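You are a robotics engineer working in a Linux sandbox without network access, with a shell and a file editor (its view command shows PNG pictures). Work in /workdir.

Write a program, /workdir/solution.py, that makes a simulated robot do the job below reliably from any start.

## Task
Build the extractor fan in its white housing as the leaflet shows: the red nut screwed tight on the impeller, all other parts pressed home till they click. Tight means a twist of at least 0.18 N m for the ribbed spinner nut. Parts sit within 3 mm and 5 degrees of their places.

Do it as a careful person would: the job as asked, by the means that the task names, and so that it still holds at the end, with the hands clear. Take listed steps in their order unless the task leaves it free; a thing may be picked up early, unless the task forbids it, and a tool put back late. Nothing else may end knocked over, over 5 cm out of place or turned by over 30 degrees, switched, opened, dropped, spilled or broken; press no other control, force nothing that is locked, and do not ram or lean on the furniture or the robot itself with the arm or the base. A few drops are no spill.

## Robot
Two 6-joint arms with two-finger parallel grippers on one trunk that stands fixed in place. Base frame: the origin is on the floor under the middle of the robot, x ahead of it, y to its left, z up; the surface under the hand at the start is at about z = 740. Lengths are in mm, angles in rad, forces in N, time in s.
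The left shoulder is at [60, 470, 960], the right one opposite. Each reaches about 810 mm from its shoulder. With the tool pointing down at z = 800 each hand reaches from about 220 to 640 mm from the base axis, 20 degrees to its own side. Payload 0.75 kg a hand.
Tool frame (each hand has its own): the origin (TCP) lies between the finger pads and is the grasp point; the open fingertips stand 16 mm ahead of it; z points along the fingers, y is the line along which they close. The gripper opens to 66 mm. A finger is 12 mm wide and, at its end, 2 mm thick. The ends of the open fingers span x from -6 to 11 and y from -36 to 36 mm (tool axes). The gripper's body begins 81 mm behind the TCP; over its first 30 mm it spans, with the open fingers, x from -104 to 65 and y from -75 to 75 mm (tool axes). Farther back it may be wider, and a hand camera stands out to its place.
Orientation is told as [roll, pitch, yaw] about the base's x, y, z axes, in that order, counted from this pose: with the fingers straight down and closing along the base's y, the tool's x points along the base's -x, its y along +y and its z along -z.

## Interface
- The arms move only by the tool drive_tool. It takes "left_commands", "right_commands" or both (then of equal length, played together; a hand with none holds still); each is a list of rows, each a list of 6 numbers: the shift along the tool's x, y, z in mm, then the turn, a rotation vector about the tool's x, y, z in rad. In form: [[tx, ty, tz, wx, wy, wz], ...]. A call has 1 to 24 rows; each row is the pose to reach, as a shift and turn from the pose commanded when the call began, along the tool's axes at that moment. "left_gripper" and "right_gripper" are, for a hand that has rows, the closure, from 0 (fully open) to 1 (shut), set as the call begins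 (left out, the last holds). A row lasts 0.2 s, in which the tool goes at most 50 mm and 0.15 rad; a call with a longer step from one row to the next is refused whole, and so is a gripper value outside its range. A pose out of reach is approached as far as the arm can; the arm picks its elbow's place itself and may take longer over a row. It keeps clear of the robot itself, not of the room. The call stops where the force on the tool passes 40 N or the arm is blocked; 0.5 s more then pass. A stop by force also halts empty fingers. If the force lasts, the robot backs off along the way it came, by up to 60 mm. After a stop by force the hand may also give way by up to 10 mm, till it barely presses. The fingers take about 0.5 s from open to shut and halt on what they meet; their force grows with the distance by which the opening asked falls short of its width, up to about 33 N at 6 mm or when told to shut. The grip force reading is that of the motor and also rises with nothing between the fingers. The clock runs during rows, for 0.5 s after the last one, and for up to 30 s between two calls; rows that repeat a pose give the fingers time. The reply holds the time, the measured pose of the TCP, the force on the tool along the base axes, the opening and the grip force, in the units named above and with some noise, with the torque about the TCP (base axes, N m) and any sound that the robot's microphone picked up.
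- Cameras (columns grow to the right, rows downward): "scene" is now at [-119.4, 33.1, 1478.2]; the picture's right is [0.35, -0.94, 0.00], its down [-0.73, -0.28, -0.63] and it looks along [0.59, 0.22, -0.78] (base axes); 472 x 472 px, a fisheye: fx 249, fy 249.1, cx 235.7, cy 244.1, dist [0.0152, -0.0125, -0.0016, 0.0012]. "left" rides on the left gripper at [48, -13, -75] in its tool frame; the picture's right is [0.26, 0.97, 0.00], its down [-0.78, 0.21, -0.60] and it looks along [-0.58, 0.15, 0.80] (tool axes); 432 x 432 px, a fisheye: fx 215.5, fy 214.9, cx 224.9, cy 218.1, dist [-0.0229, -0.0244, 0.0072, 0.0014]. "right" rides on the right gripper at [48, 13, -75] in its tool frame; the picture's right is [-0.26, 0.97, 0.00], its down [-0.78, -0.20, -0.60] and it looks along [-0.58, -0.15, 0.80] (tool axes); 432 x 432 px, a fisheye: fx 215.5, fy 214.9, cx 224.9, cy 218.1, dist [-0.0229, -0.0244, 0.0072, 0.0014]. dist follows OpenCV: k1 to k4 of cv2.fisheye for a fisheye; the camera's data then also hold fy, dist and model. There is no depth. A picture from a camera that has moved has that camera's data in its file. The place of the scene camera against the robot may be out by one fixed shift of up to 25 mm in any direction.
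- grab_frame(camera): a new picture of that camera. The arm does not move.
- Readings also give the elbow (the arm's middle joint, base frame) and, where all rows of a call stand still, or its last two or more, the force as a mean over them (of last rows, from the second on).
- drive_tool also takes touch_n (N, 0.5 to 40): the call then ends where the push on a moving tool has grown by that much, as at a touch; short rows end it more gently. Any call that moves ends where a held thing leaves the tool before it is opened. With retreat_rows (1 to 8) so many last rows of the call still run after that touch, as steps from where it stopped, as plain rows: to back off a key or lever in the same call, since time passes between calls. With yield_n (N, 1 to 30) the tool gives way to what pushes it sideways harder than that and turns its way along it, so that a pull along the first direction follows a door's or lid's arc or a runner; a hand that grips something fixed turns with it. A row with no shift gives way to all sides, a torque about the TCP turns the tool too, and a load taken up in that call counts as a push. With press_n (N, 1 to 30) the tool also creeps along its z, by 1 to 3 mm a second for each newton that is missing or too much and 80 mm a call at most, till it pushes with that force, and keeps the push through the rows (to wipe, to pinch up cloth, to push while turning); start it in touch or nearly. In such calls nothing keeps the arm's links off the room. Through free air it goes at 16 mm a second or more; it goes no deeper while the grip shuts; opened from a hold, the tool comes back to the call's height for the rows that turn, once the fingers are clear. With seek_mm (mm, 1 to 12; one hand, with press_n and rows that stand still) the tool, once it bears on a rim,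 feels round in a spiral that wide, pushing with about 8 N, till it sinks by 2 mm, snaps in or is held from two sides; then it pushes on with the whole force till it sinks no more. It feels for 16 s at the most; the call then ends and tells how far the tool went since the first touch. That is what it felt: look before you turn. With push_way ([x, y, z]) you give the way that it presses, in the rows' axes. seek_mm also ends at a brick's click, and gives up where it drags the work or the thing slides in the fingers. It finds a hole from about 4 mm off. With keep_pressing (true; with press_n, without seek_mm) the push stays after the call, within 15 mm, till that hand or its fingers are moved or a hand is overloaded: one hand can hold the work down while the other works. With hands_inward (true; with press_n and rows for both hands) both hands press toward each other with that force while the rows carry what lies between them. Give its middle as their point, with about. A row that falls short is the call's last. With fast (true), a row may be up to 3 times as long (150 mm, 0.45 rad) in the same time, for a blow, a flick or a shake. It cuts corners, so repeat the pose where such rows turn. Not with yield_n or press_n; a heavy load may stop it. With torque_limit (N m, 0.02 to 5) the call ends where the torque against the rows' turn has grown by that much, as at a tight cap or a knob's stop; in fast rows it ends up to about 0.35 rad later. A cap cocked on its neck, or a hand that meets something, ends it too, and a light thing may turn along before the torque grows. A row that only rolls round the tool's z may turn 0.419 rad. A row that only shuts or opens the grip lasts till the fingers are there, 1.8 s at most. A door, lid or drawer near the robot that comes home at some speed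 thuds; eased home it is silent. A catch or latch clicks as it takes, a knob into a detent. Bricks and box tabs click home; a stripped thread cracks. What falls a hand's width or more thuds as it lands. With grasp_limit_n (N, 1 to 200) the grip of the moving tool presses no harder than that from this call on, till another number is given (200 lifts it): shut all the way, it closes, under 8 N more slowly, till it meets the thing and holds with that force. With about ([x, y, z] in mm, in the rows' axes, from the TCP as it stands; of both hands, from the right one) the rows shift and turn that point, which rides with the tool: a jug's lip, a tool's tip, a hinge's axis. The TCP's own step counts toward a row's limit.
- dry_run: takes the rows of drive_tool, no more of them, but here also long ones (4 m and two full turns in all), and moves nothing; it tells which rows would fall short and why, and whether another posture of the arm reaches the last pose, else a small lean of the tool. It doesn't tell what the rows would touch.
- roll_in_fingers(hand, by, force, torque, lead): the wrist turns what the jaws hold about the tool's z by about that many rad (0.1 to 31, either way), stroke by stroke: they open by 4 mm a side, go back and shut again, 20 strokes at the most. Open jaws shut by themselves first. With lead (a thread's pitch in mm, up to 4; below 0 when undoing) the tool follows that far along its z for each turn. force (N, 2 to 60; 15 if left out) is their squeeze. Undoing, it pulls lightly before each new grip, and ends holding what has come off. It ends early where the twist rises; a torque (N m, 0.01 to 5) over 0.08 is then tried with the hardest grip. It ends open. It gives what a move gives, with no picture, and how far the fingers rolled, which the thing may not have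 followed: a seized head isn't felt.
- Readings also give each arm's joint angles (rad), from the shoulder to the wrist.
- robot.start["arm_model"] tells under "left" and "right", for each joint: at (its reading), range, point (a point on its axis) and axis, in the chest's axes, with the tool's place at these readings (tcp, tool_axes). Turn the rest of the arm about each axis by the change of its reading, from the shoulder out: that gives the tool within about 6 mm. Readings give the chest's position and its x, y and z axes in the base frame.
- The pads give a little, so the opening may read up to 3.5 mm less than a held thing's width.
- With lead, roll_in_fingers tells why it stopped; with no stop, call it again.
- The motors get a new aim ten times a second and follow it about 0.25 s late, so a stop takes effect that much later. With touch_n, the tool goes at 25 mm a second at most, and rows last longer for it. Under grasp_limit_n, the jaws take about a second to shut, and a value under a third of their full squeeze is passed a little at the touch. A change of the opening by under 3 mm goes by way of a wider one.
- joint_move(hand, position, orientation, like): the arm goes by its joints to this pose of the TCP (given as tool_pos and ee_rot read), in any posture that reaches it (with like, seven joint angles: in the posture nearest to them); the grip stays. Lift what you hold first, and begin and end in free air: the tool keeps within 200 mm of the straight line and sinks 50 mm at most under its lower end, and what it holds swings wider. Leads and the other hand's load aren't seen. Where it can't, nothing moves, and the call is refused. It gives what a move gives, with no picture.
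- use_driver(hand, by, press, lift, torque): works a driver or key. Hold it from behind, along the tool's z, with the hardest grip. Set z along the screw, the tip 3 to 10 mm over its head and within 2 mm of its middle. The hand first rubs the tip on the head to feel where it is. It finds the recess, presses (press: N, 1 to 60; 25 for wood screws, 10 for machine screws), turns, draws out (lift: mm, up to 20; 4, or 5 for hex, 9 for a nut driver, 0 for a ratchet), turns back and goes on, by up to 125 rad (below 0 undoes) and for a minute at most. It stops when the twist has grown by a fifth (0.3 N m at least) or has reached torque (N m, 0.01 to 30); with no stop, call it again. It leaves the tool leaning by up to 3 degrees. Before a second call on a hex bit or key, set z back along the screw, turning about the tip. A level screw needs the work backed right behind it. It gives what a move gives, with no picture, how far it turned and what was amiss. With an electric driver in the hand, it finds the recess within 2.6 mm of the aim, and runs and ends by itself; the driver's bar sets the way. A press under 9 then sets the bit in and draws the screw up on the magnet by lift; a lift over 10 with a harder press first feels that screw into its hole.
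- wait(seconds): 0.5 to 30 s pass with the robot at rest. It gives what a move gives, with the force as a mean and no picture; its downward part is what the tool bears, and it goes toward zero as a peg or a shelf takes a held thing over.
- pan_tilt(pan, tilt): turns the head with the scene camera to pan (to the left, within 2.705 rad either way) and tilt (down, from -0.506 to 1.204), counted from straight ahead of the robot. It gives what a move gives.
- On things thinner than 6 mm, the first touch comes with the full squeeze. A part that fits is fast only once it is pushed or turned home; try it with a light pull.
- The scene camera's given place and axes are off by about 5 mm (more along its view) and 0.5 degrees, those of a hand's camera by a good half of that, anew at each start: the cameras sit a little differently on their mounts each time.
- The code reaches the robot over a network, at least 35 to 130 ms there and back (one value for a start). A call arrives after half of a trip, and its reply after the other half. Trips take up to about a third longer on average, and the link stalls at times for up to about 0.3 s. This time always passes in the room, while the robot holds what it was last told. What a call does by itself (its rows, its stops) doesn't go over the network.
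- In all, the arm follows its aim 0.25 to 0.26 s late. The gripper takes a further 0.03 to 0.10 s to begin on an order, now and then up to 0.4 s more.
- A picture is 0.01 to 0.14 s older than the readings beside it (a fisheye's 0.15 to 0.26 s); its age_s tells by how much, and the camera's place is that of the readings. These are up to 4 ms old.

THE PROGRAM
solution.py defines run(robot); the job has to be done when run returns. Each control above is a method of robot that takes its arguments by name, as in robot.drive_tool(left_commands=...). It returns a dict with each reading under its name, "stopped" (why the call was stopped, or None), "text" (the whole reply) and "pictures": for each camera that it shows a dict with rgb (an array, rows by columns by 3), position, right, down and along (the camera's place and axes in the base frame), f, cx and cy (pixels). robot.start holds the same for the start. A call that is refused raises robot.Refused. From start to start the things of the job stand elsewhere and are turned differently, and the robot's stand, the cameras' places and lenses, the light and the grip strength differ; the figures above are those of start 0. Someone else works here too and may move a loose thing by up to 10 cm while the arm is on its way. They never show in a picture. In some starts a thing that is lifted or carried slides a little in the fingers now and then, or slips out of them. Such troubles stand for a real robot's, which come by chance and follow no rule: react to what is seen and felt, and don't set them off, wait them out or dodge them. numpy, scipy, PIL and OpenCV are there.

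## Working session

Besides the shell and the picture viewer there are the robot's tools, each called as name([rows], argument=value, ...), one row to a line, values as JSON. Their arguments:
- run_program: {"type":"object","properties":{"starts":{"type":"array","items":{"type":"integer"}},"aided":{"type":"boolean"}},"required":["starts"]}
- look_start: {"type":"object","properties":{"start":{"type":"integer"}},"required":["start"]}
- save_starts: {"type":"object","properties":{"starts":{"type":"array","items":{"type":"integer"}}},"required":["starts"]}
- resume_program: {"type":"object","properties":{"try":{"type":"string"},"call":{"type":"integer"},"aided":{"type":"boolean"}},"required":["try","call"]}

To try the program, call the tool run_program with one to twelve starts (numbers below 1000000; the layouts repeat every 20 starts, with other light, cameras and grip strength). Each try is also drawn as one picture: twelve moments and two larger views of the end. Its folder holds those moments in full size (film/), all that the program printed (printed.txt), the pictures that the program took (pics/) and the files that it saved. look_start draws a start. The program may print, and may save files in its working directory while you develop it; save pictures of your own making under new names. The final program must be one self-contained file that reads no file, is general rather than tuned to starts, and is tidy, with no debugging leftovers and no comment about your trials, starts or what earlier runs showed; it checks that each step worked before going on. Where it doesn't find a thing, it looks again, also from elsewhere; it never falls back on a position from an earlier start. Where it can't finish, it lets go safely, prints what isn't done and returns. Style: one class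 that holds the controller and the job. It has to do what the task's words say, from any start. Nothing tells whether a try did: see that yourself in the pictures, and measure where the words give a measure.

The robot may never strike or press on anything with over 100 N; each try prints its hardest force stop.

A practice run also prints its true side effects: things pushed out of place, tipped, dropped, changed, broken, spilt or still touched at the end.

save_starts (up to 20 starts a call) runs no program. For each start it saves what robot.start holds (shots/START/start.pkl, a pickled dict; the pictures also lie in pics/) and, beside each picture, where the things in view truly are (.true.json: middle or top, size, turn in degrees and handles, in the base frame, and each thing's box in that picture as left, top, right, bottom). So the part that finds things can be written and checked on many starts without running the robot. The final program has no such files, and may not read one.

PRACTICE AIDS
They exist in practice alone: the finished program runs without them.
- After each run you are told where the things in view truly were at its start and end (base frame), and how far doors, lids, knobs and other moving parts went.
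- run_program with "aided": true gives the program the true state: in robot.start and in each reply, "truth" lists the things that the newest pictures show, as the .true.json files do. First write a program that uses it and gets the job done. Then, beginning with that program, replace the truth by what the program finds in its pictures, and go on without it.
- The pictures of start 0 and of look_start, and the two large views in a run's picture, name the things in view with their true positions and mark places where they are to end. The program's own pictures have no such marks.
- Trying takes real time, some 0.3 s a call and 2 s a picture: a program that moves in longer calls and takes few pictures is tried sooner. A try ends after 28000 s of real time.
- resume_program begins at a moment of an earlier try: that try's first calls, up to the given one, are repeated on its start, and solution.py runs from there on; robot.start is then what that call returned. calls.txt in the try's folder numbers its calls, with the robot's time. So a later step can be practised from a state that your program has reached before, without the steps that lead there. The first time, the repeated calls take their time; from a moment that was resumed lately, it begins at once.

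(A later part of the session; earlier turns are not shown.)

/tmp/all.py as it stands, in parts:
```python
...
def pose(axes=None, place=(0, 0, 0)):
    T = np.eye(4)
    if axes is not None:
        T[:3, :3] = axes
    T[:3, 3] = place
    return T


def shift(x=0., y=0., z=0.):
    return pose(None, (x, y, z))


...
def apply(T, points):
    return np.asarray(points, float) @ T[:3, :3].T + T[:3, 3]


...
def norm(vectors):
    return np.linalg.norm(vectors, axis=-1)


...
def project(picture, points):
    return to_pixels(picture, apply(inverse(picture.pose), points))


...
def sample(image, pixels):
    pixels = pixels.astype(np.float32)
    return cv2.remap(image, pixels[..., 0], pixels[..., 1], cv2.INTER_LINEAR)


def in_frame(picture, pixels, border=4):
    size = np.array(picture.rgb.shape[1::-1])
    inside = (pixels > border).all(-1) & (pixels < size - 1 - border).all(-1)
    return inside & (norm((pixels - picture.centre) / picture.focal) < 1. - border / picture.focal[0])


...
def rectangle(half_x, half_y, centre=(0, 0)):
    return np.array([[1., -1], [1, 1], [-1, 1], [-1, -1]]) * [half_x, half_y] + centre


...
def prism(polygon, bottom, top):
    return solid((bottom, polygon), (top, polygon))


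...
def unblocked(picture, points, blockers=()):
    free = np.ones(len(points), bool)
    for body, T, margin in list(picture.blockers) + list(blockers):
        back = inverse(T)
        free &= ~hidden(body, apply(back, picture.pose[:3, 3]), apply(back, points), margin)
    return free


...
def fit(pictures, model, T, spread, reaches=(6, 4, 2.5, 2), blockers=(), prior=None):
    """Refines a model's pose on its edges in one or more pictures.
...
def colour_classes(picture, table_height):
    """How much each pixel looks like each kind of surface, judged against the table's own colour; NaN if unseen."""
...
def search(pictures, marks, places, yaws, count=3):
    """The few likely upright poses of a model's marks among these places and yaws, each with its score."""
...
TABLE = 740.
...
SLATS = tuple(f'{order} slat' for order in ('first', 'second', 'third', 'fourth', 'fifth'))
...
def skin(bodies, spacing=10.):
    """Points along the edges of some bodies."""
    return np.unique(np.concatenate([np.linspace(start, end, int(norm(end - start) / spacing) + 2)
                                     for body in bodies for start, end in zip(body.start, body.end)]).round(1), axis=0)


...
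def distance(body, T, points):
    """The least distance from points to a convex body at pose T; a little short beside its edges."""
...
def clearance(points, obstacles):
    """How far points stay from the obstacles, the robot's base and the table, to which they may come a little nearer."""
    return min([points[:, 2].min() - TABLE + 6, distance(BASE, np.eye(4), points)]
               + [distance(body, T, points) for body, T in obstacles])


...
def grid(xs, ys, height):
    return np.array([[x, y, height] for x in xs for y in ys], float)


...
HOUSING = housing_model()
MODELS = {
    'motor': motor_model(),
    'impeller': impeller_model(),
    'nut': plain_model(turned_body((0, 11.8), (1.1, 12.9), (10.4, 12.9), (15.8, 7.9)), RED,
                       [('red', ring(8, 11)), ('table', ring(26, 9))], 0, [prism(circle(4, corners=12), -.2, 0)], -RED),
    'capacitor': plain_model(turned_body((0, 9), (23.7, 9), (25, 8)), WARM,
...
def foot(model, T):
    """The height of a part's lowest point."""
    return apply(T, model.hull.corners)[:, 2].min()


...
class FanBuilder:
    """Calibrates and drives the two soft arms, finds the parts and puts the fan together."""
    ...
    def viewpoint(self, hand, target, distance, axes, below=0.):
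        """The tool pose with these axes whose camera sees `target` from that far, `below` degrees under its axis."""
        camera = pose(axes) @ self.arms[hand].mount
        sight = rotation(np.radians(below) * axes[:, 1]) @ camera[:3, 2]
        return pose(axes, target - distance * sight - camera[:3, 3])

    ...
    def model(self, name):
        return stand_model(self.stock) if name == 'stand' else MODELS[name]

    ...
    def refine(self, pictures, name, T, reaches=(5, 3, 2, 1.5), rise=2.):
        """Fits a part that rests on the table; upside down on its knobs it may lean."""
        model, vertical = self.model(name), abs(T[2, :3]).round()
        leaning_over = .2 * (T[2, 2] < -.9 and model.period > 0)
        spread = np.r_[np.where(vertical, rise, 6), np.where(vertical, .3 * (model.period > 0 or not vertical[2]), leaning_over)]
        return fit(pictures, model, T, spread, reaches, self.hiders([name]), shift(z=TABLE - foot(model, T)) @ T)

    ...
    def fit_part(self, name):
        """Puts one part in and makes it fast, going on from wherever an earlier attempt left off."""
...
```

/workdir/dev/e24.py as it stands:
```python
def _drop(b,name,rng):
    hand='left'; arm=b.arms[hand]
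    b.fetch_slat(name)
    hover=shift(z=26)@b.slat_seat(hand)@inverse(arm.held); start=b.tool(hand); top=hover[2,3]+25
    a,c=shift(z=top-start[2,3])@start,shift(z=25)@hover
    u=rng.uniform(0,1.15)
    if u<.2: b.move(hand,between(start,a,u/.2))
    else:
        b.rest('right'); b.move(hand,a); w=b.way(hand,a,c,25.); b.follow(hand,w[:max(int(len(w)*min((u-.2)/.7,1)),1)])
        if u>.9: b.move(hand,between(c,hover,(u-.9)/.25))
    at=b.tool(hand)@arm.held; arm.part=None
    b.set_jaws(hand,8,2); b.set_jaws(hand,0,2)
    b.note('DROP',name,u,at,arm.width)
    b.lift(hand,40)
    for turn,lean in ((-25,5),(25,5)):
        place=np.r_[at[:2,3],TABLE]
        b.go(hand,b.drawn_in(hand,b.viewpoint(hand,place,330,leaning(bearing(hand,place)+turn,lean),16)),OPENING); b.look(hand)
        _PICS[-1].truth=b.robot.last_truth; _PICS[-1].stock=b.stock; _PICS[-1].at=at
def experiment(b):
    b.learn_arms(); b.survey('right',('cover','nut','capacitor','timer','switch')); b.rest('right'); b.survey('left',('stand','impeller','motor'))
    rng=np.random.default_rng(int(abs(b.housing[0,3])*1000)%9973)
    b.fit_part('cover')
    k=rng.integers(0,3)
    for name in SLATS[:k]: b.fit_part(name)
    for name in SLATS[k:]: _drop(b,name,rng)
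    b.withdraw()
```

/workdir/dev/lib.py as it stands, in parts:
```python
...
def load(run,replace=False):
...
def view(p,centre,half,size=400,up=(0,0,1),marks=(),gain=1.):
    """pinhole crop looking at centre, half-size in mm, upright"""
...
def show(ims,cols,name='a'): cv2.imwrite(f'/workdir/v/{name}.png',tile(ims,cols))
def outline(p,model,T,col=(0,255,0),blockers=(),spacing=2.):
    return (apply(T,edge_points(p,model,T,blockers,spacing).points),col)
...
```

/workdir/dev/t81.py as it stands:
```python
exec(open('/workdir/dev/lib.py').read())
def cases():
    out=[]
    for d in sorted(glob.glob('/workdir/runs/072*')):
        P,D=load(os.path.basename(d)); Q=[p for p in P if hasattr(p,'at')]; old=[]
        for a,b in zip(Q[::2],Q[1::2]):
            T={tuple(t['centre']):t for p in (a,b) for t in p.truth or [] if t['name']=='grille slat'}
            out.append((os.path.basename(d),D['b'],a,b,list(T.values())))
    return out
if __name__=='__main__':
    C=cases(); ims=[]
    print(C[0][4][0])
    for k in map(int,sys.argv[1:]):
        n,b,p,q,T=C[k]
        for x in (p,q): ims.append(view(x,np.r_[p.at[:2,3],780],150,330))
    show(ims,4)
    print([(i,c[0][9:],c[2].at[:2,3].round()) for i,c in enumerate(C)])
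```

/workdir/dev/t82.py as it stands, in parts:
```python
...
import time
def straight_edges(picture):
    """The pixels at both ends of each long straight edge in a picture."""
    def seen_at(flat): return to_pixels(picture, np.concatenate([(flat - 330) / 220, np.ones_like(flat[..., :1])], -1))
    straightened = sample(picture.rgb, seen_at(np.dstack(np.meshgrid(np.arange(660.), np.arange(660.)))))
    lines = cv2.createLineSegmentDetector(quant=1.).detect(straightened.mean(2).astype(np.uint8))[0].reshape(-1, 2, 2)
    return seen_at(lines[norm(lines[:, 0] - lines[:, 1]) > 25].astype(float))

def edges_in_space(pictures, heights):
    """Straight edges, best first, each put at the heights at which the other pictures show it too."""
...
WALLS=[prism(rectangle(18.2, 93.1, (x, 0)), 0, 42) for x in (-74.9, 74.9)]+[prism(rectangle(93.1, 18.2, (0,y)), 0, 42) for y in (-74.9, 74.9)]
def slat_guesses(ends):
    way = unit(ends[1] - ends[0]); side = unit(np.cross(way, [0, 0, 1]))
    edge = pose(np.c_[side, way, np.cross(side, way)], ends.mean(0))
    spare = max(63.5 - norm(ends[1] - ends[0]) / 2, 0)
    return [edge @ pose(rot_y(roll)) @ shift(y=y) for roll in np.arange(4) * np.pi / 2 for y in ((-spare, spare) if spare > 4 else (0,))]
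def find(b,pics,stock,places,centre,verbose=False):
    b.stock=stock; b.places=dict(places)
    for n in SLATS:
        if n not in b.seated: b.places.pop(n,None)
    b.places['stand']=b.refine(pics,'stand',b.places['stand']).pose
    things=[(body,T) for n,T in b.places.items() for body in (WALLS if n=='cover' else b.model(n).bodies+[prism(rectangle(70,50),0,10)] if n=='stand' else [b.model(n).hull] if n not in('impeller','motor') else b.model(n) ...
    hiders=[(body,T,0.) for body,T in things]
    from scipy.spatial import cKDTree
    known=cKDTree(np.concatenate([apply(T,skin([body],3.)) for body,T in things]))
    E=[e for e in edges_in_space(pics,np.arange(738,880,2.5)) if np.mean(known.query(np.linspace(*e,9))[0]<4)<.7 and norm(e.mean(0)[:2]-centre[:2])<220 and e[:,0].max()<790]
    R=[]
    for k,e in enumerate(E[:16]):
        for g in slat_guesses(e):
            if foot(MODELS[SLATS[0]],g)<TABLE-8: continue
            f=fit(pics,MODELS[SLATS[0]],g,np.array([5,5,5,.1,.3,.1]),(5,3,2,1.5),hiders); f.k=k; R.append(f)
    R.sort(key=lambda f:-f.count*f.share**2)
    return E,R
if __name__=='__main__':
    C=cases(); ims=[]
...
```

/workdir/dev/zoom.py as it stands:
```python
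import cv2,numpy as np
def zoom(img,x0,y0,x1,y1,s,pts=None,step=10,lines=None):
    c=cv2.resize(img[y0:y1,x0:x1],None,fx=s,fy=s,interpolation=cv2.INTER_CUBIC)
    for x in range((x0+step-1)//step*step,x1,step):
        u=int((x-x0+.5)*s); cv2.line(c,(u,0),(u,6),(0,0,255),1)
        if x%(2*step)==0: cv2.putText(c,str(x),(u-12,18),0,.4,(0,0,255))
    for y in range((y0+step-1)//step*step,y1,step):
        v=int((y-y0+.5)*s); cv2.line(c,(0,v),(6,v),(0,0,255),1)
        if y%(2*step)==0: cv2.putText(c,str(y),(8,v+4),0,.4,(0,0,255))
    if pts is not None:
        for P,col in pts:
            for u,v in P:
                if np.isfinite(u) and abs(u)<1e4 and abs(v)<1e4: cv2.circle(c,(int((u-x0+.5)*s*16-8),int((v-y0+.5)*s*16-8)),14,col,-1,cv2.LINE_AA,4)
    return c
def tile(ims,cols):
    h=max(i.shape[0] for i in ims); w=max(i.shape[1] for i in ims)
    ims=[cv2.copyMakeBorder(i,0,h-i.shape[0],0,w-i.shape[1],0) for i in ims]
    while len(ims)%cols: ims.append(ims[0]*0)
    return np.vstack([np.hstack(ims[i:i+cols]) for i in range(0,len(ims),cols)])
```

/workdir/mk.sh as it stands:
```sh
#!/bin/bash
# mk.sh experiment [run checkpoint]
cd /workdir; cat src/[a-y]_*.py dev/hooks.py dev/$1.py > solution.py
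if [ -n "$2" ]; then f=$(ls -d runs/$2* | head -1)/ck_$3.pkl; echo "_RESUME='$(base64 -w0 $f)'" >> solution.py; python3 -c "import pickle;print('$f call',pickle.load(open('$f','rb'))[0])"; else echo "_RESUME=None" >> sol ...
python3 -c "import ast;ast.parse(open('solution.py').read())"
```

View /workdir/v/a.png

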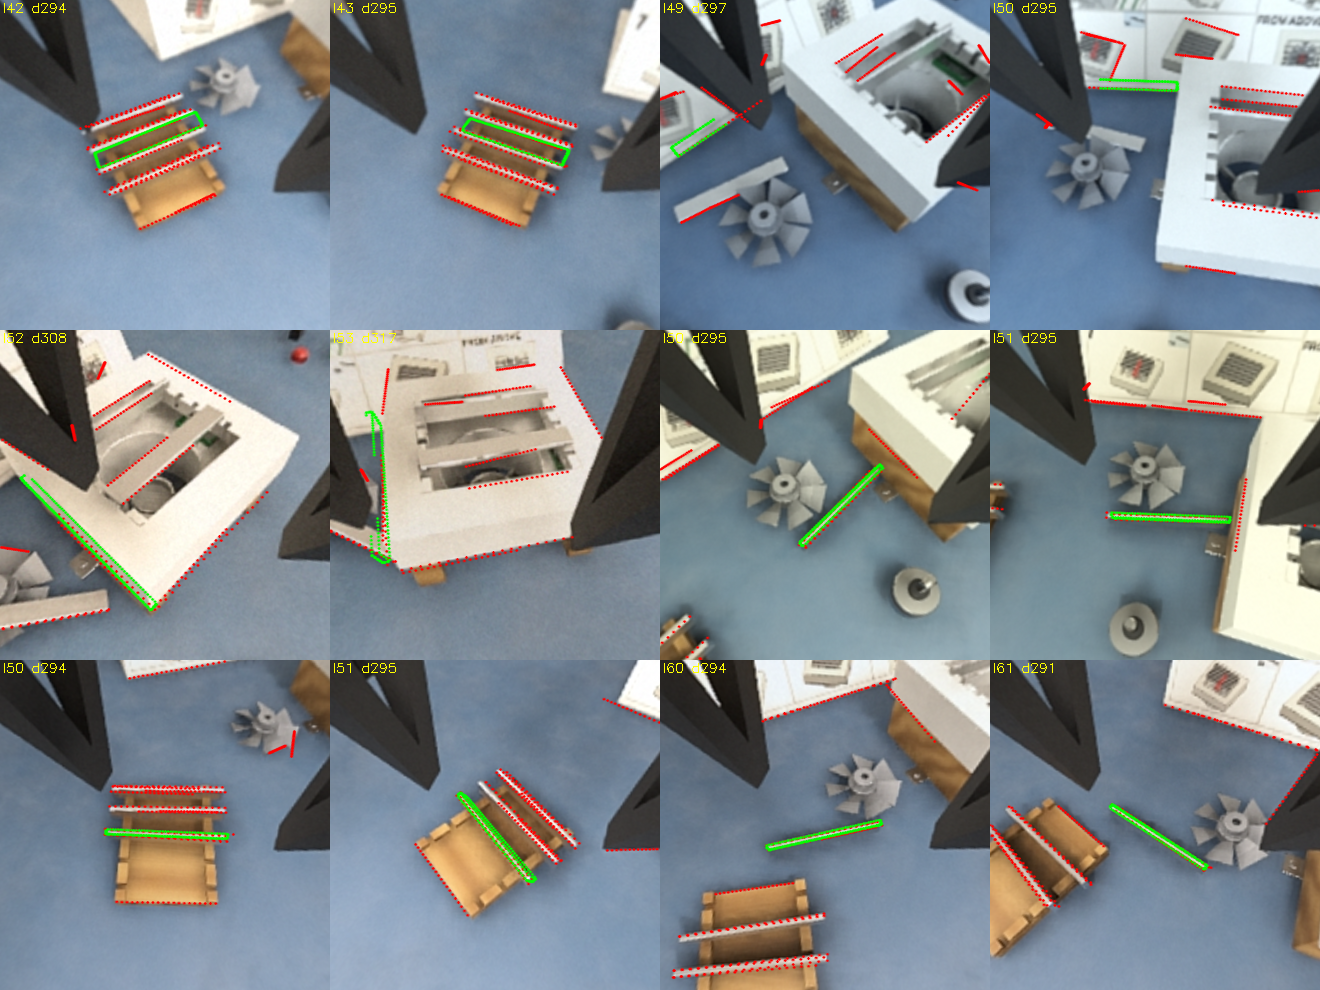

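```bash
cd /workdir/dev && python3 - <<'E'
s=open('e24.py').read()
s=s.replace("for turn,lean in ((-25,5),(25,5)):","for turn,lean in ((-60,15),(0,-15),(60,15)):").replace("viewpoint(hand,place,330,","viewpoint(hand,place+[0,0,40],280,")
s=s.replace("    b.fit_part('cover')\n","    try:\n        for name in ('motor','impeller','cover'): b.fit_part(name)\n    except Setback:\n        b.setbacks=1\n        for name in ('motor','impeller','cover'): b.fit_part(name)\n")
s=s.replace("k=rng.integers(0,3)","k=rng.integers(0,2)").replace("u=rng.uniform(0,1.15)","u=rng.uniform(.15,1.1)")
s=s.replace("    for name in SLATS[k:]: _drop(b,name,rng)","    for name in SLATS[k:]:\n        with suppress(Setback): _drop(b,name,rng)")
open('e24.py','w').write(s)
E
cd .. && ./mk.sh e24
```

```text
(no output)
```

run_program(starts=[108,109,110,111,112,113], aided=true)

```text
start 108: the program ran to its end; ended at 554 s after 396 calls; force stops 0; side effects: none; picture: runs/074_start108/film.png
truly, at the start (base frame, mm): fan impeller middle [555.0, 232.0, 753.0], turned -86.0 degrees; fan motor middle [451.0, 179.0, 776.0], turned -79.0 degrees; ribbed spinner nut middle [491.0, -396.0, 748.0], turned -116.0 degrees; capacitor middle [434.0, -290.0, 752.0], turned -112.0 degrees; timer module middle [590.0, -433.0, 752.0], turned -109.0 degrees; switch module middle [775.0, -362.0, 752.0], turned -121.0 degrees; fan cover middle [575.0, -225.0, 761.0], turned -74.0 degrees; grille slat middle [549.0, 373.0, 760.0], turned -91.0 degrees; grille slat middle [577.0, 372.0, 760.0], turned -91.0 degrees; grille slat middle [605.0, 372.0, 760.0], turned -91.0 degrees; grille slat middle [633.0, 371.0, 760.0], turned -91.0 degrees; grille slat middle [661.0, 370.0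, 760.0], turned -91.0 degrees
truly, at the end (base frame, mm): fan impeller middle [581.0, 1.0, 801.0], turned -117.0 degrees; ribbed spinner nut middle [491.0, -396.0, 748.0], turned -116.0 degrees; capacitor middle [434.0, -290.0, 752.0], turned -112.0 degrees; timer module middle [590.0, -433.0, 752.0], turned -109.0 degrees; switch module middle [775.0, -362.0, 752.0], turned -121.0 degrees; fan cover middle [580.0, 0.0, 827.0], turned -90.0 degrees; grille slat middle [618.0, 0.0, 846.0], turned -90.0 degrees; grille slat middle [611.0, 22.0, 835.0], turned -87.0 degrees; grille slat middle [569.0, 0.0, 851.0], turned -86.0 degrees; grille slat middle [615.0, 350.0, 759.0], turned -102.0 degrees; grille slat middle [657.0, 345.0, 760.0], turned -91.0 degrees; slat stand middle [601.0, 371.0, 748.0], turned -91.0 degrees

start 109: the program ran to its end; ended at 533 s after 387 calls; force stops 0; side effects: none; picture: runs/074_start109/film.png
truly, at the start (base frame, mm): fan impeller middle [620.0, 240.0, 753.0], turned -80.0 degrees; fan motor middle [513.0, 134.0, 776.0], turned -71.0 degrees; ribbed spinner nut middle [397.0, -253.0, 748.0], turned -79.0 degrees; capacitor middle [516.0, -436.0, 752.0], turned -98.0 degrees; timer module middle [632.0, -430.0, 752.0], turned -112.0 degrees; switch module middle [717.0, -394.0, 752.0], turned -102.0 degrees; fan cover middle [588.0, -231.0, 761.0], turned -68.0 degrees; grille slat middle [565.0, 393.0, 760.0], turned -99.0 degrees; grille slat middle [593.0, 389.0, 760.0], turned -99.0 degrees; grille slat middle [620.0, 384.0, 760.0], turned -99.0 degrees; grille slat middle [648.0, 379.0, 760.0], turned -99.0 degrees; grille slat middle [675.0, 375.0, 760.0], turned -99.0 degrees
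truly, at the end (base frame, mm): fan impeller middle [580.0, 1.0, 801.0], turned -79.0 degrees; ribbed spinner nut middle [397.0, -253.0, 748.0], turned -79.0 degrees; capacitor middle [516.0, -436.0, 752.0], turned -98.0 degrees; timer module middle [632.0, -430.0, 752.0], turned -112.0 degrees; switch module middle [717.0, -394.0, 752.0], turned -102.0 degrees; fan cover middle [580.0, 0.0, 827.0], turned -90.0 degrees; grille slat middle [618.0, 0.0, 846.0], turned -90.0 degrees; grille slat middle [593.0, 382.0, 760.0], turned -99.0 degrees; grille slat middle [631.0, 314.0, 763.0], turned -97.0 degrees; grille slat middle [561.0, 0.0, 847.0], turned -90.0 degrees; grille slat middle [670.0, 377.0, 759.0], turned -95.0 degrees; slat stand middle [622.0, 384.0, 748.0], turned -99.0 degrees

start 110: the program ran to its end; ended at 518 s after 377 calls; force stops 0; side effects: none; picture: runs/074_start110/film.png
truly, at the start (base frame, mm): fan impeller middle [641.0, 214.0, 753.0], turned -91.0 degrees; fan motor middle [539.0, 224.0, 776.0], turned -73.0 degrees; ribbed spinner nut middle [601.0, -440.0, 748.0], turned -75.0 degrees; capacitor middle [438.0, -391.0, 752.0], turned -72.0 degrees; timer module middle [601.0, -375.0, 752.0], turned -90.0 degrees; switch module middle [726.0, -370.0, 752.0], turned -123.0 degrees; fan cover middle [552.0, -248.0, 761.0], turned -93.0 degrees; grille slat middle [426.0, 335.0, 760.0], turned -67.0 degrees; grille slat middle [452.0, 346.0, 760.0], turned -67.0 degrees; grille slat middle [477.0, 357.0, 760.0], turned -67.0 degrees; grille slat middle [503.0, 368.0, 760.0], turned -67.0 degrees; grille slat middle [529.0, 379.0, 760.0], turned -67.0 degrees; slat stand middle [477.0, 357.0, 748.0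], turned -67.0 degrees
truly, at the end (base frame, mm): fan impeller middle [580.0, 1.0, 801.0], turned -104.0 degrees; fan motor middle [580.0, 0.0, 786.0], turned -70.0 degrees; ribbed spinner nut middle [601.0, -440.0, 748.0], turned -75.0 degrees; capacitor middle [438.0, -391.0, 752.0], turned -72.0 degrees; timer module middle [601.0, -375.0, 752.0], turned -90.0 degrees; switch module middle [726.0, -370.0, 752.0], turned -123.0 degrees; fan cover middle [580.0, 0.0, 827.0], turned -90.0 degrees; grille slat middle [592.0, 191.0, 742.0], turned 102.0 degrees; grille slat middle [450.0, 348.0, 760.0], turned -68.0 degrees; grille slat middle [477.0, 357.0, 760.0], turned -67.0 degrees; grille slat middle [509.0, 371.0, 759.0], turned -67.0 degrees; grille slat middle [572.0, 182.0, 742.0], turned -78.0 degrees; slat stand middle [476.0, 357.0, 748.0], turned -68.0 degrees

start 111: the program ran to its end; ended at 518 s after 393 calls; force stops 0; side effects: none; picture: runs/074_start111/film.png
truly, at the start (base frame, mm): fan impeller middle [616.0, 177.0, 753.0], turned -109.0 degrees; fan motor middle [416.0, 152.0, 776.0], turned -114.0 degrees; ribbed spinner nut middle [414.0, -354.0, 748.0], turned -85.0 degrees; capacitor middle [550.0, -361.0, 752.0], turned -108.0 degrees; timer module middle [746.0, -309.0, 752.0], turned -121.0 degrees; switch module middle [678.0, -299.0, 752.0], turned -101.0 degrees; fan cover middle [513.0, -229.0, 761.0], turned -90.0 degrees; grille slat middle [397.0, 332.0, 760.0], turned -93.0 degrees; grille slat middle [425.0, 330.0, 760.0], turned -93.0 degrees; grille slat middle [453.0, 329.0, 760.0], turned -93.0 degrees; grille slat middle [481.0, 327.0, 760.0], turned -93.0 degrees; grille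 slat middle [509.0, 326.0, 760.0], turned -93.0 degrees; slat stand middle [453.0, 329.0, 748.0], turned -93.0 degrees
truly, at the end (base frame, mm): fan impeller middle [581.0, 0.0, 801.0], turned -106.0 degrees; fan motor middle [580.0, 0.0, 786.0], turned -96.0 degrees; ribbed spinner nut middle [414.0, -354.0, 748.0], turned -85.0 degrees; capacitor middle [550.0, -361.0, 752.0], turned -108.0 degrees; timer module middle [746.0, -309.0, 752.0], turned -121.0 degrees; switch module middle [678.0, -299.0, 752.0], turned -101.0 degrees; fan cover middle [580.0, 0.0, 827.0], turned -90.0 degrees; grille slat middle [618.0, 0.0, 846.0], turned -90.0 degrees; grille slat middle [599.0, -1.0, 852.0], turned -90.0 degrees; grille slat middle [538.0, 224.0, 742.0], turned -97.0 degrees; grille slat middle [486.0, 96.0, 750.0], turned -158.0 degrees; grille slat middle [559.0, 203.0, 750.0], turned 90.0 degrees; slat stand middle [451.0, 329.0, 748.0], turned -93.0 degrees

start 112: the program ran to its end; ended at 516 s after 367 calls; force stops 0; side effects: none; picture: runs/074_start112/film.png
truly, at the start (base frame, mm): fan impeller middle [603.0, 181.0, 753.0], turned -101.0 degrees; fan motor middle [386.0, 78.0, 776.0], turned -100.0 degrees; ribbed spinner nut middle [395.0, -245.0, 748.0], turned -118.0 degrees; capacitor middle [436.0, -382.0, 752.0], turned -112.0 degrees; timer module middle [724.0, -337.0, 752.0], turned -96.0 degrees; switch module middle [684.0, -418.0, 752.0], turned -94.0 degrees; fan cover middle [550.0, -216.0, 761.0], turned -85.0 degrees; grille slat middle [482.0, 368.0, 760.0], turned -111.0 degrees; grille slat middle [508.0, 358.0, 760.0], turned -111.0 degrees; grille slat middle [534.0, 348.0, 760.0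], turned -111.0 degrees; grille slat middle [560.0, 338.0, 760.0], turned -111.0 degrees; grille slat middle [586.0, 328.0, 760.0], turned -111.0 degrees; slat stand middle [534.0, 348.0, 748.0], turned -111.0 degrees
truly, at the end (base frame, mm): fan impeller middle [581.0, 1.0, 801.0], turned -108.0 degrees; fan motor middle [580.0, 0.0, 786.0], turned -73.0 degrees; ribbed spinner nut middle [395.0, -245.0, 748.0], turned -118.0 degrees; capacitor middle [436.0, -382.0, 752.0], turned -112.0 degrees; timer module middle [724.0, -337.0, 752.0], turned -96.0 degrees; switch module middle [684.0, -418.0, 752.0], turned -94.0 degrees; fan cover middle [580.0, 0.0, 827.0], turned -90.0 degrees; grille slat middle [616.0, 1.0, 852.0], turned -92.0 degrees; grille slat middle [552.0, 223.0, 742.0], turned 107.0 degrees; grille slat middle [580.0, -2.0, 852.0], turned -90.0 degrees; grille slat middle [561.0, 0.0, 847.0], turned -90.0 degrees; grille slat middle [539.0, 243.0, 752.0], turned 63.0 degrees; slat stand middle [534.0, 348.0, 748.0], turned -111.0 degrees

start 113: the program ran to its end; ended at 550 s after 393 calls; force stops 0; side effects: none; picture: runs/074_start113/film.png
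truly, at the start (base frame, mm): fan impeller middle [589.0, 185.0, 753.0], turned -110.0 degrees; fan motor middle [414.0, 84.0, 776.0], turned -106.0 degrees; ribbed spinner nut middle [404.0, -359.0, 748.0], turned -65.0 degrees; capacitor middle [605.0, -389.0, 752.0], turned -101.0 degrees; timer module middle [758.0, -377.0, 752.0], turned -82.0 degrees; switch module middle [725.0, -301.0, 752.0], turned -93.0 degrees; fan cover middle [540.0, -247.0, 761.0], turned -87.0 degrees; grille slat middle [451.0, 323.0, 760.0], turned -65.0 degrees; grille slat middle [477.0, 335.0, 760.0], turned -65.0 degrees; grille slat middle [502.0, 346.0, 760.0], turned -65.0 degrees; grille slat middle [528.0, 358.0, 760.0], turned -65.0 degrees; grille slat middle [553.0, 370.0, 760.0], turned -65.0 degrees; slat stand middle [502.0, 346.0, 748.0], turned -65.0 degrees
truly, at the end (base frame, mm): fan impeller middle [581.0, 1.0, 801.0], turned -105.0 degrees; fan motor middle [580.0, 0.0, 786.0], turned -90.0 degrees; ribbed spinner nut middle [404.0, -359.0, 748.0], turned -65.0 degrees; capacitor middle [605.0, -389.0, 752.0], turned -101.0 degrees; timer module middle [758.0, -377.0, 752.0], turned -82.0 degrees; switch module middle [725.0, -301.0, 752.0], turned -93.0 degrees; fan cover middle [580.0, 0.0, 827.0], turned -90.0 degrees; grille slat middle [618.0, 0.0, 846.0], turned -90.0 degrees; grille slat middle [599.0, 0.0, 847.0], turned -90.0 degrees; grille slat middle [633.0, 217.0, 742.0], turned 111.0 degrees; grille slat middle [526.0, 357.0, 760.0], turned -65.0 degrees; grille slat middle [592.0, 208.0, 750.0], turned -77.0 degrees; slat stand middle [501.0, 346.0, 748.0], turned -65.0 degrees
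```

```bash
cd /workdir/dev && cat > t83.py <<'E'
exec(open('/workdir/dev/lib.py').read())
import time
from scipy.spatial import cKDTree
def cases():
    if os.path.exists('/tmp/c74.pkl'): return pickle.load(open('/tmp/c74.pkl','rb'))
    out=[]
    for d in sorted(glob.glob('/workdir/runs/074*')):
        P,D=load(os.path.basename(d)); Q=[p for p in P if hasattr(p,'at')]
        for k in range(0,len(Q)-2,3):
            T={tuple(t['centre']):t for p in Q[k:k+3] for t in p.truth or [] if t['name']=='grille slat'}
            out.append((os.path.basename(d),D['state'],Q[k:k+3],list(T.values())))
    pickle.dump(out,open('/tmp/c74.pkl','wb')); return out
src=open('/workdir/dev/t82.py').read(); exec(src[src.index('def straight_edges'):src.index('def find(')])
SL=MODELS[SLATS[0]]
def find(state,pics):
    b=FanBuilder.__new__(FanBuilder); b.__dict__.update(state); p=pics[0]
    b.stock=p.stock; b.places=dict(p.places); centre=p.at[:3,3]
    for n in SLATS:
        if n not in b.seated: b.places.pop(n,None)
    b.places['stand']=b.refine(pics,'stand',b.places['stand']).pose
    things=[(body,T) for n,T in b.places.items() for body in (WALLS if n=='cover' else b.model(n).bodies+[prism(rectangle(70,50),0,10)] if n=='stand' else [b.model(n).hull])]+[(HOUSING.hull,b.housing)]
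    hiders=[(body,T,0.) for body,T in things]
    for x in pics: x.classes=colour_classes(x,TABLE)
    known=cKDTree(np.concatenate([apply(T,skin([body],3.)) for body,T in things]))
    E=[e for e in edges_in_space(pics,np.arange(738,880,2.5)) if np.mean(known.query(np.linspace(*e,9))[0]<4)<.7 and norm(e.mean(0)[:2]-centre[:2])<220 and e[:,0].max()<790]
    R=[]
    for k,e in enumerate(E[:20]):
        for g in slat_guesses(e):
            if foot(SL,g)<TABLE-8: continue
            f=fit(pics,SL,g,np.array([4,5,4,.1,.1,.1]),(5,3,2,1.5),hiders); f.k=k
            if f.share<.4: continue
            core=apply(f.pose,grid((0,),np.arange(-55,56,11),10))
            f.gap=clearance(core,things)
            f.beyond=max(fit(pics,SL,f.pose@shift(y=y),np.zeros(6),(1.5,),hiders).count for y in (-50,50))
            v=[]
            for x in pics:
                px=project(x,core); ok=in_frame(x,px)&unblocked(x,core,hiders)
                v+=list(sample(x.classes['grey'],px[None])[0][ok])
            f.pale=np.nanmean(v) if len(v) else 0
            f.low=min(foot(SL,f.pose)-TABLE,min(distance(bd,T,apply(f.pose,skin([SL.hull],5.))) for bd,T in things))
            R.append(f)
    return E,R
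if __name__=='__main__':
    C=cases(); out=[]
    for k in range(int(sys.argv[1]),len(C),2):
        n,st,pics,T=C[k]; out.append((k,*find(st,pics)))
    pickle.dump(out,open('/tmp/r%s.pkl'%sys.argv[1],'wb'))
E
cat > t84.py <<'E'
exec(open('/workdir/dev/t83.py').read().split("if __name__")[0])
C=cases(); ims=[]
for k,E,R in sorted(pickle.load(open('/tmp/r0.pkl','rb'))+pickle.load(open('/tmp/r1.pkl','rb')),key=lambda x:x[0]):
    n,st,pics,T=C[k]; out=[]; seen=[]
    R=sorted([f for f in R if f.gap>-1],key=lambda f:-f.count*f.share*f.pale)
    for f in R:
        c=apply(f.pose,[0,0,10])
        if any(norm(c-s)<15 for s in seen): continue
        seen.append(c); t=min(T,key=lambda t:norm(c-t['centre']))
        out.append('e%d %.2f/%d b%.2f p%.2f g%.0f l%.0f err%.0f t%.0f/%d'%(f.k,f.share,f.count,f.beyond/f.count,f.pale,f.gap,f.low,norm(c-t['centre']),np.degrees(np.arccos(min(abs(f.pose[2,2]),1))),t['tilt']))
    print(k,n[-3:],len(E),' | '.join(out[:3]))
    if str(k) in sys.argv[1:]:
        for x in pics: ims.append(view(x,np.r_[pics[0].at[:2,3],790],150,300,marks=[(np.linspace(*e,20),(0,0,255)) for e in E[:20]]+[outline(x,SL,f.pose) for f in R[:1]]))
if ims: show(ims[:18],6)
E
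python3 -c "exec(open('t83.py').read().split('if __name__')[0]); print(len(cases()))"; time (python3 t83.py 0 2>/dev/null & python3 t83.py 1 2>/dev/null; wait); python3 t84.py
```

```text
26
0 108 69 e1 0.47/139 b0.72 p0.97 g0 l-3 err79 t89/0 | e15 0.50/80 b0.86 p0.98 g3 l-3 err28 t75/0 | e9 0.54/61 b0.87 p1.00 g1 l-9 err78 t90/43
1 108 68 e12 0.71/212 b0.69 p1.00 g3 l0 err4 t90/90 | e12 0.42/163 b1.09 p0.89 g4 l1 err52 t90/90 | e12 0.53/110 b0.75 p0.93 g-0 l-6 err23 t85/0
2 108 54 e5 0.74/247 b0.49 p1.00 g2 l-1 err5 t85/90 | e16 0.44/132 b1.11 p0.00 g0 l-2 err41 t90/90 | e0 0.43/132 b0.70 p0.00 g9 l-0 err20 t3/90
3 108 62 e5 0.74/252 b0.51 p1.00 g2 l-2 err5 t85/90 | e13 0.78/232 b0.62 p0.99 g10 l-1 err10 t22/0 | e9 0.44/159 b0.95 p0.89 g1 l-3 err21 t85/90
4 109 71 e13 0.61/190 b0.54 p0.95 g12 l2 err10 t11/4 | e13 0.48/150 b0.85 p0.71 g17 l7 err28 t9/4 | e16 0.42/138 b0.96 p0.42 g32 l20 err55 t12/0
5 109 84 e7 0.81/180 b0.78 p1.00 g2 l-2 err6 t11/12 | e4 0.66/198 b0.72 p1.00 g6 l-1 err10 t26/13 | e9 0.62/134 b0.80 p0.88 g2 l-3 err11 t9/12
6 109 78 e8 0.47/135 b1.03 p0.95 g5 l1 err30 t87/0 | e18 0.47/137 b0.82 p0.91 g10 l7 err20 t84/0 | e6 0.40/20 b0.40 p1.00 g-0 l-6 err146 t87/0
7 109 75 e9 0.76/260 b0.43 p1.00 g2 l-0 err7 t88/90 | e13 0.71/208 b0.63 p1.00 g2 l-1 err6 t6/0 | e8 0.59/155 b0.82 p1.00 g8 l-6 err6 t17/12
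8 110 134 e5 0.78/255 b0.49 p1.00 g9 l-1 err2 t84/90 | e9 0.51/135 b1.30 p0.80 g7 l-4 err39 t84/90 | e18 0.50/21 b0.52 p0.91 g17 l6 err299 t90/90
9 110 78 e11 0.77/165 b0.67 p1.00 g11 l2 err5 t85/90 | e1 0.61/190 b0.56 p0.95 g4 l-2 err6 t9/0 | e11 0.52/114 b0.85 p0.81 g12 l2 err27 t84/90
10 110 83 e8 0.81/251 b0.60 p0.84 g3 l-0 err1 t2/0 | e2 0.76/232 b0.61 p0.86 g4 l-1 err2 t7/0 | e17 0.70/146 b0.60 p0.94 g13 l2 err14 t84/90
11 110 90 e17 0.81/254 b0.59 p0.88 g4 l-1 err2 t3/0 | e9 0.76/240 b0.59 p0.91 g5 l0 err2 t3/0 | e1 0.66/232 b0.48 p1.00 g4 l-0 err3 t83/90
12 110 132 e5 0.83/276 b0.53 p1.00 g8 l-1 err3 t90/90 | e4 0.72/237 b0.50 p1.00 g9 l-1 err2 t85/90 | e19 0.69/133 b0.52 p1.00 g3 l0 err3 t89/90
13 111 66 e4 0.50/119 b0.60 p1.00 g2 l-6 err6 t7/6 | e4 0.55/114 b0.74 p0.94 g-0 l-2 err19 t80/6 | e7 0.41/87 b0.97 p1.00 g1 l-2 err34 t76/6
14 111 82 e3 0.61/206 b0.50 p1.00 g12 l3 err5 t84/90 | e2 0.56/161 b0.54 p1.00 g3 l-1 err18 t2/0 | e13 0.43/94 b1.65 p0.76 g-1 l-2 err42 t4/0
15 111 114 e0 0.61/195 b0.48 p1.00 g12 l3 err6 t86/90 | e14 0.51/132 b0.67 p0.91 g5 l1 err65 t85/6 | e17 0.55/111 b0.88 p1.00 g5 l2 err20 t89/6
16 111 99 e16 0.72/169 b0.66 p0.95 g2 l0 err1 t12/180 | e0 0.60/170 b0.52 p1.00 g12 l3 err6 t86/90 | e6 0.54/128 b0.70 p0.86 g4 l0 err18 t14/180
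17 112 81 e12 0.60/88 b0.74 p1.00 g17 l1 err204 t19/6 | e12 0.53/70 b0.80 p1.00 g5 l-5 err218 t80/6 | e10 0.65/56 b1.05 p1.00 g13 l3 err117 t89/6
18 112 132 e4 0.81/242 b0.57 p1.00 g7 l-1 err2 t75/104 | e8 0.59/130 b0.62 p1.00 g13 l-4 err183 t16/104 | e8 0.54/119 b0.66 p1.00 g2 l-9 err193 t74/104
19 112 105 e7 0.61/161 b0.86 p1.00 g11 l2 err10 t8/6 | e13 0.46/168 b0.68 p0.99 g30 l20 err51 t4/6 | e13 0.43/135 b1.12 p0.96 g29 l18 err31 t4/6
20 112 111 e4 0.57/161 b0.64 p0.92 g8 l4 err12 t84/6 | e7 0.54/134 b0.60 p0.94 g12 l6 err19 t78/6 | e0 0.57/165 b0.87 p0.70 g2 l-1 err29 t88/0
21 112 80 e4 0.74/247 b0.58 p1.00 g4 l-2 err3 t85/91 | e10 0.59/173 b0.61 p1.00 g8 l-2 err3 t83/90 | e6 0.49/88 b0.74 p1.00 g22 l13 err166 t5/90
22 113 86 e3 0.52/167 b0.87 p0.90 g0 l-4 err66 t81/0 | e3 0.43/167 b0.72 p0.95 g2 l-1 err73 t87/0 | e2 0.57/100 b0.89 p1.00 g1 l-9 err7 t6/0
23 113 129 e1 0.79/229 b0.55 p1.00 g9 l-0 err4 t86/90 | e4 0.69/124 b0.91 p1.00 g1 l-2 err12 t83/0 | e5 0.50/148 b0.95 p0.91 g7 l-2 err16 t86/90
24 113 67 e5 0.67/199 b0.67 p0.91 g3 l-3 err5 t26/0 | e10 0.74/164 b0.69 p1.00 g10 l0 err3 t86/90 | e0 0.53/125 b0.90 p0.93 g-0 l-2 err15 t11/0
25 113 122 e6 0.75/234 b0.54 p1.00 g8 l-2 err3 t87/90 | e1 0.58/168 b0.84 p1.00 g16 l-1 err4 t20/0 | e10 0.61/134 b0.73 p1.00 g12 l-4 err94 t8/90
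real	2m7.469s
user	4m9.755s
sys	0m1.253s
```

```bash
cd /workdir && python3 - <<'E'
import re,glob,os
rows=[]
for f in sorted(glob.glob('runs/07[0-4]*/log.txt')+glob.glob('runs/069*/log.txt')):
    L=open(f).read().split('\n'); slipped=False
    for i,l in enumerate(L):
        if 'slat slipped' in l: slipped=True
        m=re.search(r'measure (\w+) slat (\S+) (\d+) .*\] \[(.*)\]$',l)
        if m and len(m[4].split(','))==16:
            npic=sum('picture' in x for x in L[i-6:i] if 'c'+str(int(l.split()[1][1:])-2) in x or l.split()[1] in x)
            rows.append((slipped,npic,float(m[2]),int(m[3]),m[1],os.path.basename(os.path.dirname(f)),L[i+1].split(' ',2)[2][:24] if 'ends' in L[i+1] else ''))
for sl in (False,True):
    for n in (1,2):
        R=sorted(r[2:] for r in rows if r[0]==sl and r[1]==n)
        print('slipped',sl,'pics',n,len(R)); 
        for r in (R[:12] if not sl else R): print('   ',r)
        if R: print('   counts',sorted(r[1] for r in R)[:15])
E
```

```text
slipped False pics 1 38
    (0.47, 58, 'fifth', '069_start86', 'ends [0.58 0.51] [-0.8  ')
    (0.48, 56, 'fifth', '069_start31', 'ends [0.9  0.88] [-1.43 ')
    (0.5, 55, 'fifth', '069_start87', 'ends [0.78 3.54] [-0.3  ')
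    (0.6, 83, 'first', '069_start87', 'ends [5.65 2.51] [ 0.32 ')
    (0.61, 67, 'fifth', '069_start87', 'ends [ 2.36 13.76] [-1.8')
    (0.63, 67, 'fifth', '069_start88', 'ends [4.79 9.28] [-0.79 ')
    (0.64, 89, 'first', '069_start31', 'ends [0.74 2.1 ] [1.25 0')
    (0.65, 89, 'second', '069_start86', 'ends [5.74 1.77] [-0.19 ')
    (0.65, 90, 'fifth', '069_start84', 'ends [2.7 1.6] [0.44 1.2')
    (0.68, 96, 'second', '069_start87', 'ends [5.41 1.16] [-0.08 ')
    (0.68, 97, 'third', '069_start87', 'ends [2.51 2.32] [ 0.52 ')
    (0.69, 94, 'first', '069_start85', 'ends [6.55 2.36] [ 0.36 ')
   counts [55, 56, 58, 67, 67, 72, 78, 83, 86, 87, 87, 89, 89, 90, 93]
slipped False pics 2 119
    (0.28, 54, 'fifth', '069_start86', 'ends None')
    (0.3, 60, 'fifth', '069_start86', 'ends None')
    (0.3, 64, 'fifth', '069_start86', 'ends None')
    (0.35, 55, 'fifth', '069_start86', 'ends None')
    (0.53, 177, 'fifth', '073_start105', 'ends [1.77 1.18]')
    (0.54, 151, 'fifth', '070_start86', 'ends [2.78 3.08]')
    (0.54, 176, 'fifth', '069_start88', 'ends [1.96 3.37]')
    (0.56, 163, 'first', '069_start88', 'ends [1.39 1.82]')
    (0.56, 163, 'second', '073_start101', 'ends [0.49 1.55]')
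    (0.56, 166, 'first', '072_start80', 'ends [0.26 1.25]')
    (0.56, 192, 'fifth', '073_start103', 'ends [4.21 4.28]')
    (0.57, 167, 'first', '072_start97', 'ends [0.78 1.28]')
   counts [54, 55, 60, 64, 117, 143, 151, 163, 163, 165, 166, 167, 167, 169, 173]
slipped True pics 1 8
    (0.32, 54, 'first', '070_start89', '')
    (0.34, 52, 'first', '070_start89', '')
    (0.34, 55, 'first', '070_start89', '')
    (0.39, 60, 'first', '070_start89', '')
    (0.47, 74, 'second', '073_start100', '')
    (0.49, 82, 'second', '073_start100', '')
    (0.5, 87, 'second', '073_start100', '')
    (0.51, 82, 'second', '073_start100', '')
   counts [52, 54, 55, 60, 74, 82, 82, 87]
slipped True pics 2 10
    (0.34, 58, 'fourth', '070_start90', 'ends None')
    (0.38, 73, 'fourth', '073_start104', 'ends [11.85 11.54]')
    (0.45, 79, 'fourth', '070_start90', 'ends [11.22 10.54]')
    (0.48, 78, 'fourth', '073_start104', 'ends [10.25 10.41]')
    (0.48, 79, 'first', '070_start89', 'ends [2.6  2.85]')
    (0.48, 87, 'second', '073_start100', 'ends [-3.09 -2.64]')
    (0.48, 96, 'fourth', '070_start90', 'ends [11.77 11.16]')
    (0.5, 85, 'fourth', '070_start90', 'ends [11.53 10.11]')
    (0.5, 87, 'fourth', '073_start104', 'ends [10.14 10.71]')
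    (0.53, 95, 'fourth', '073_start104', 'ends [11.23 11.9 ]')
   counts [58, 73, 78, 79, 79, 85, 87, 87, 95, 96]
```

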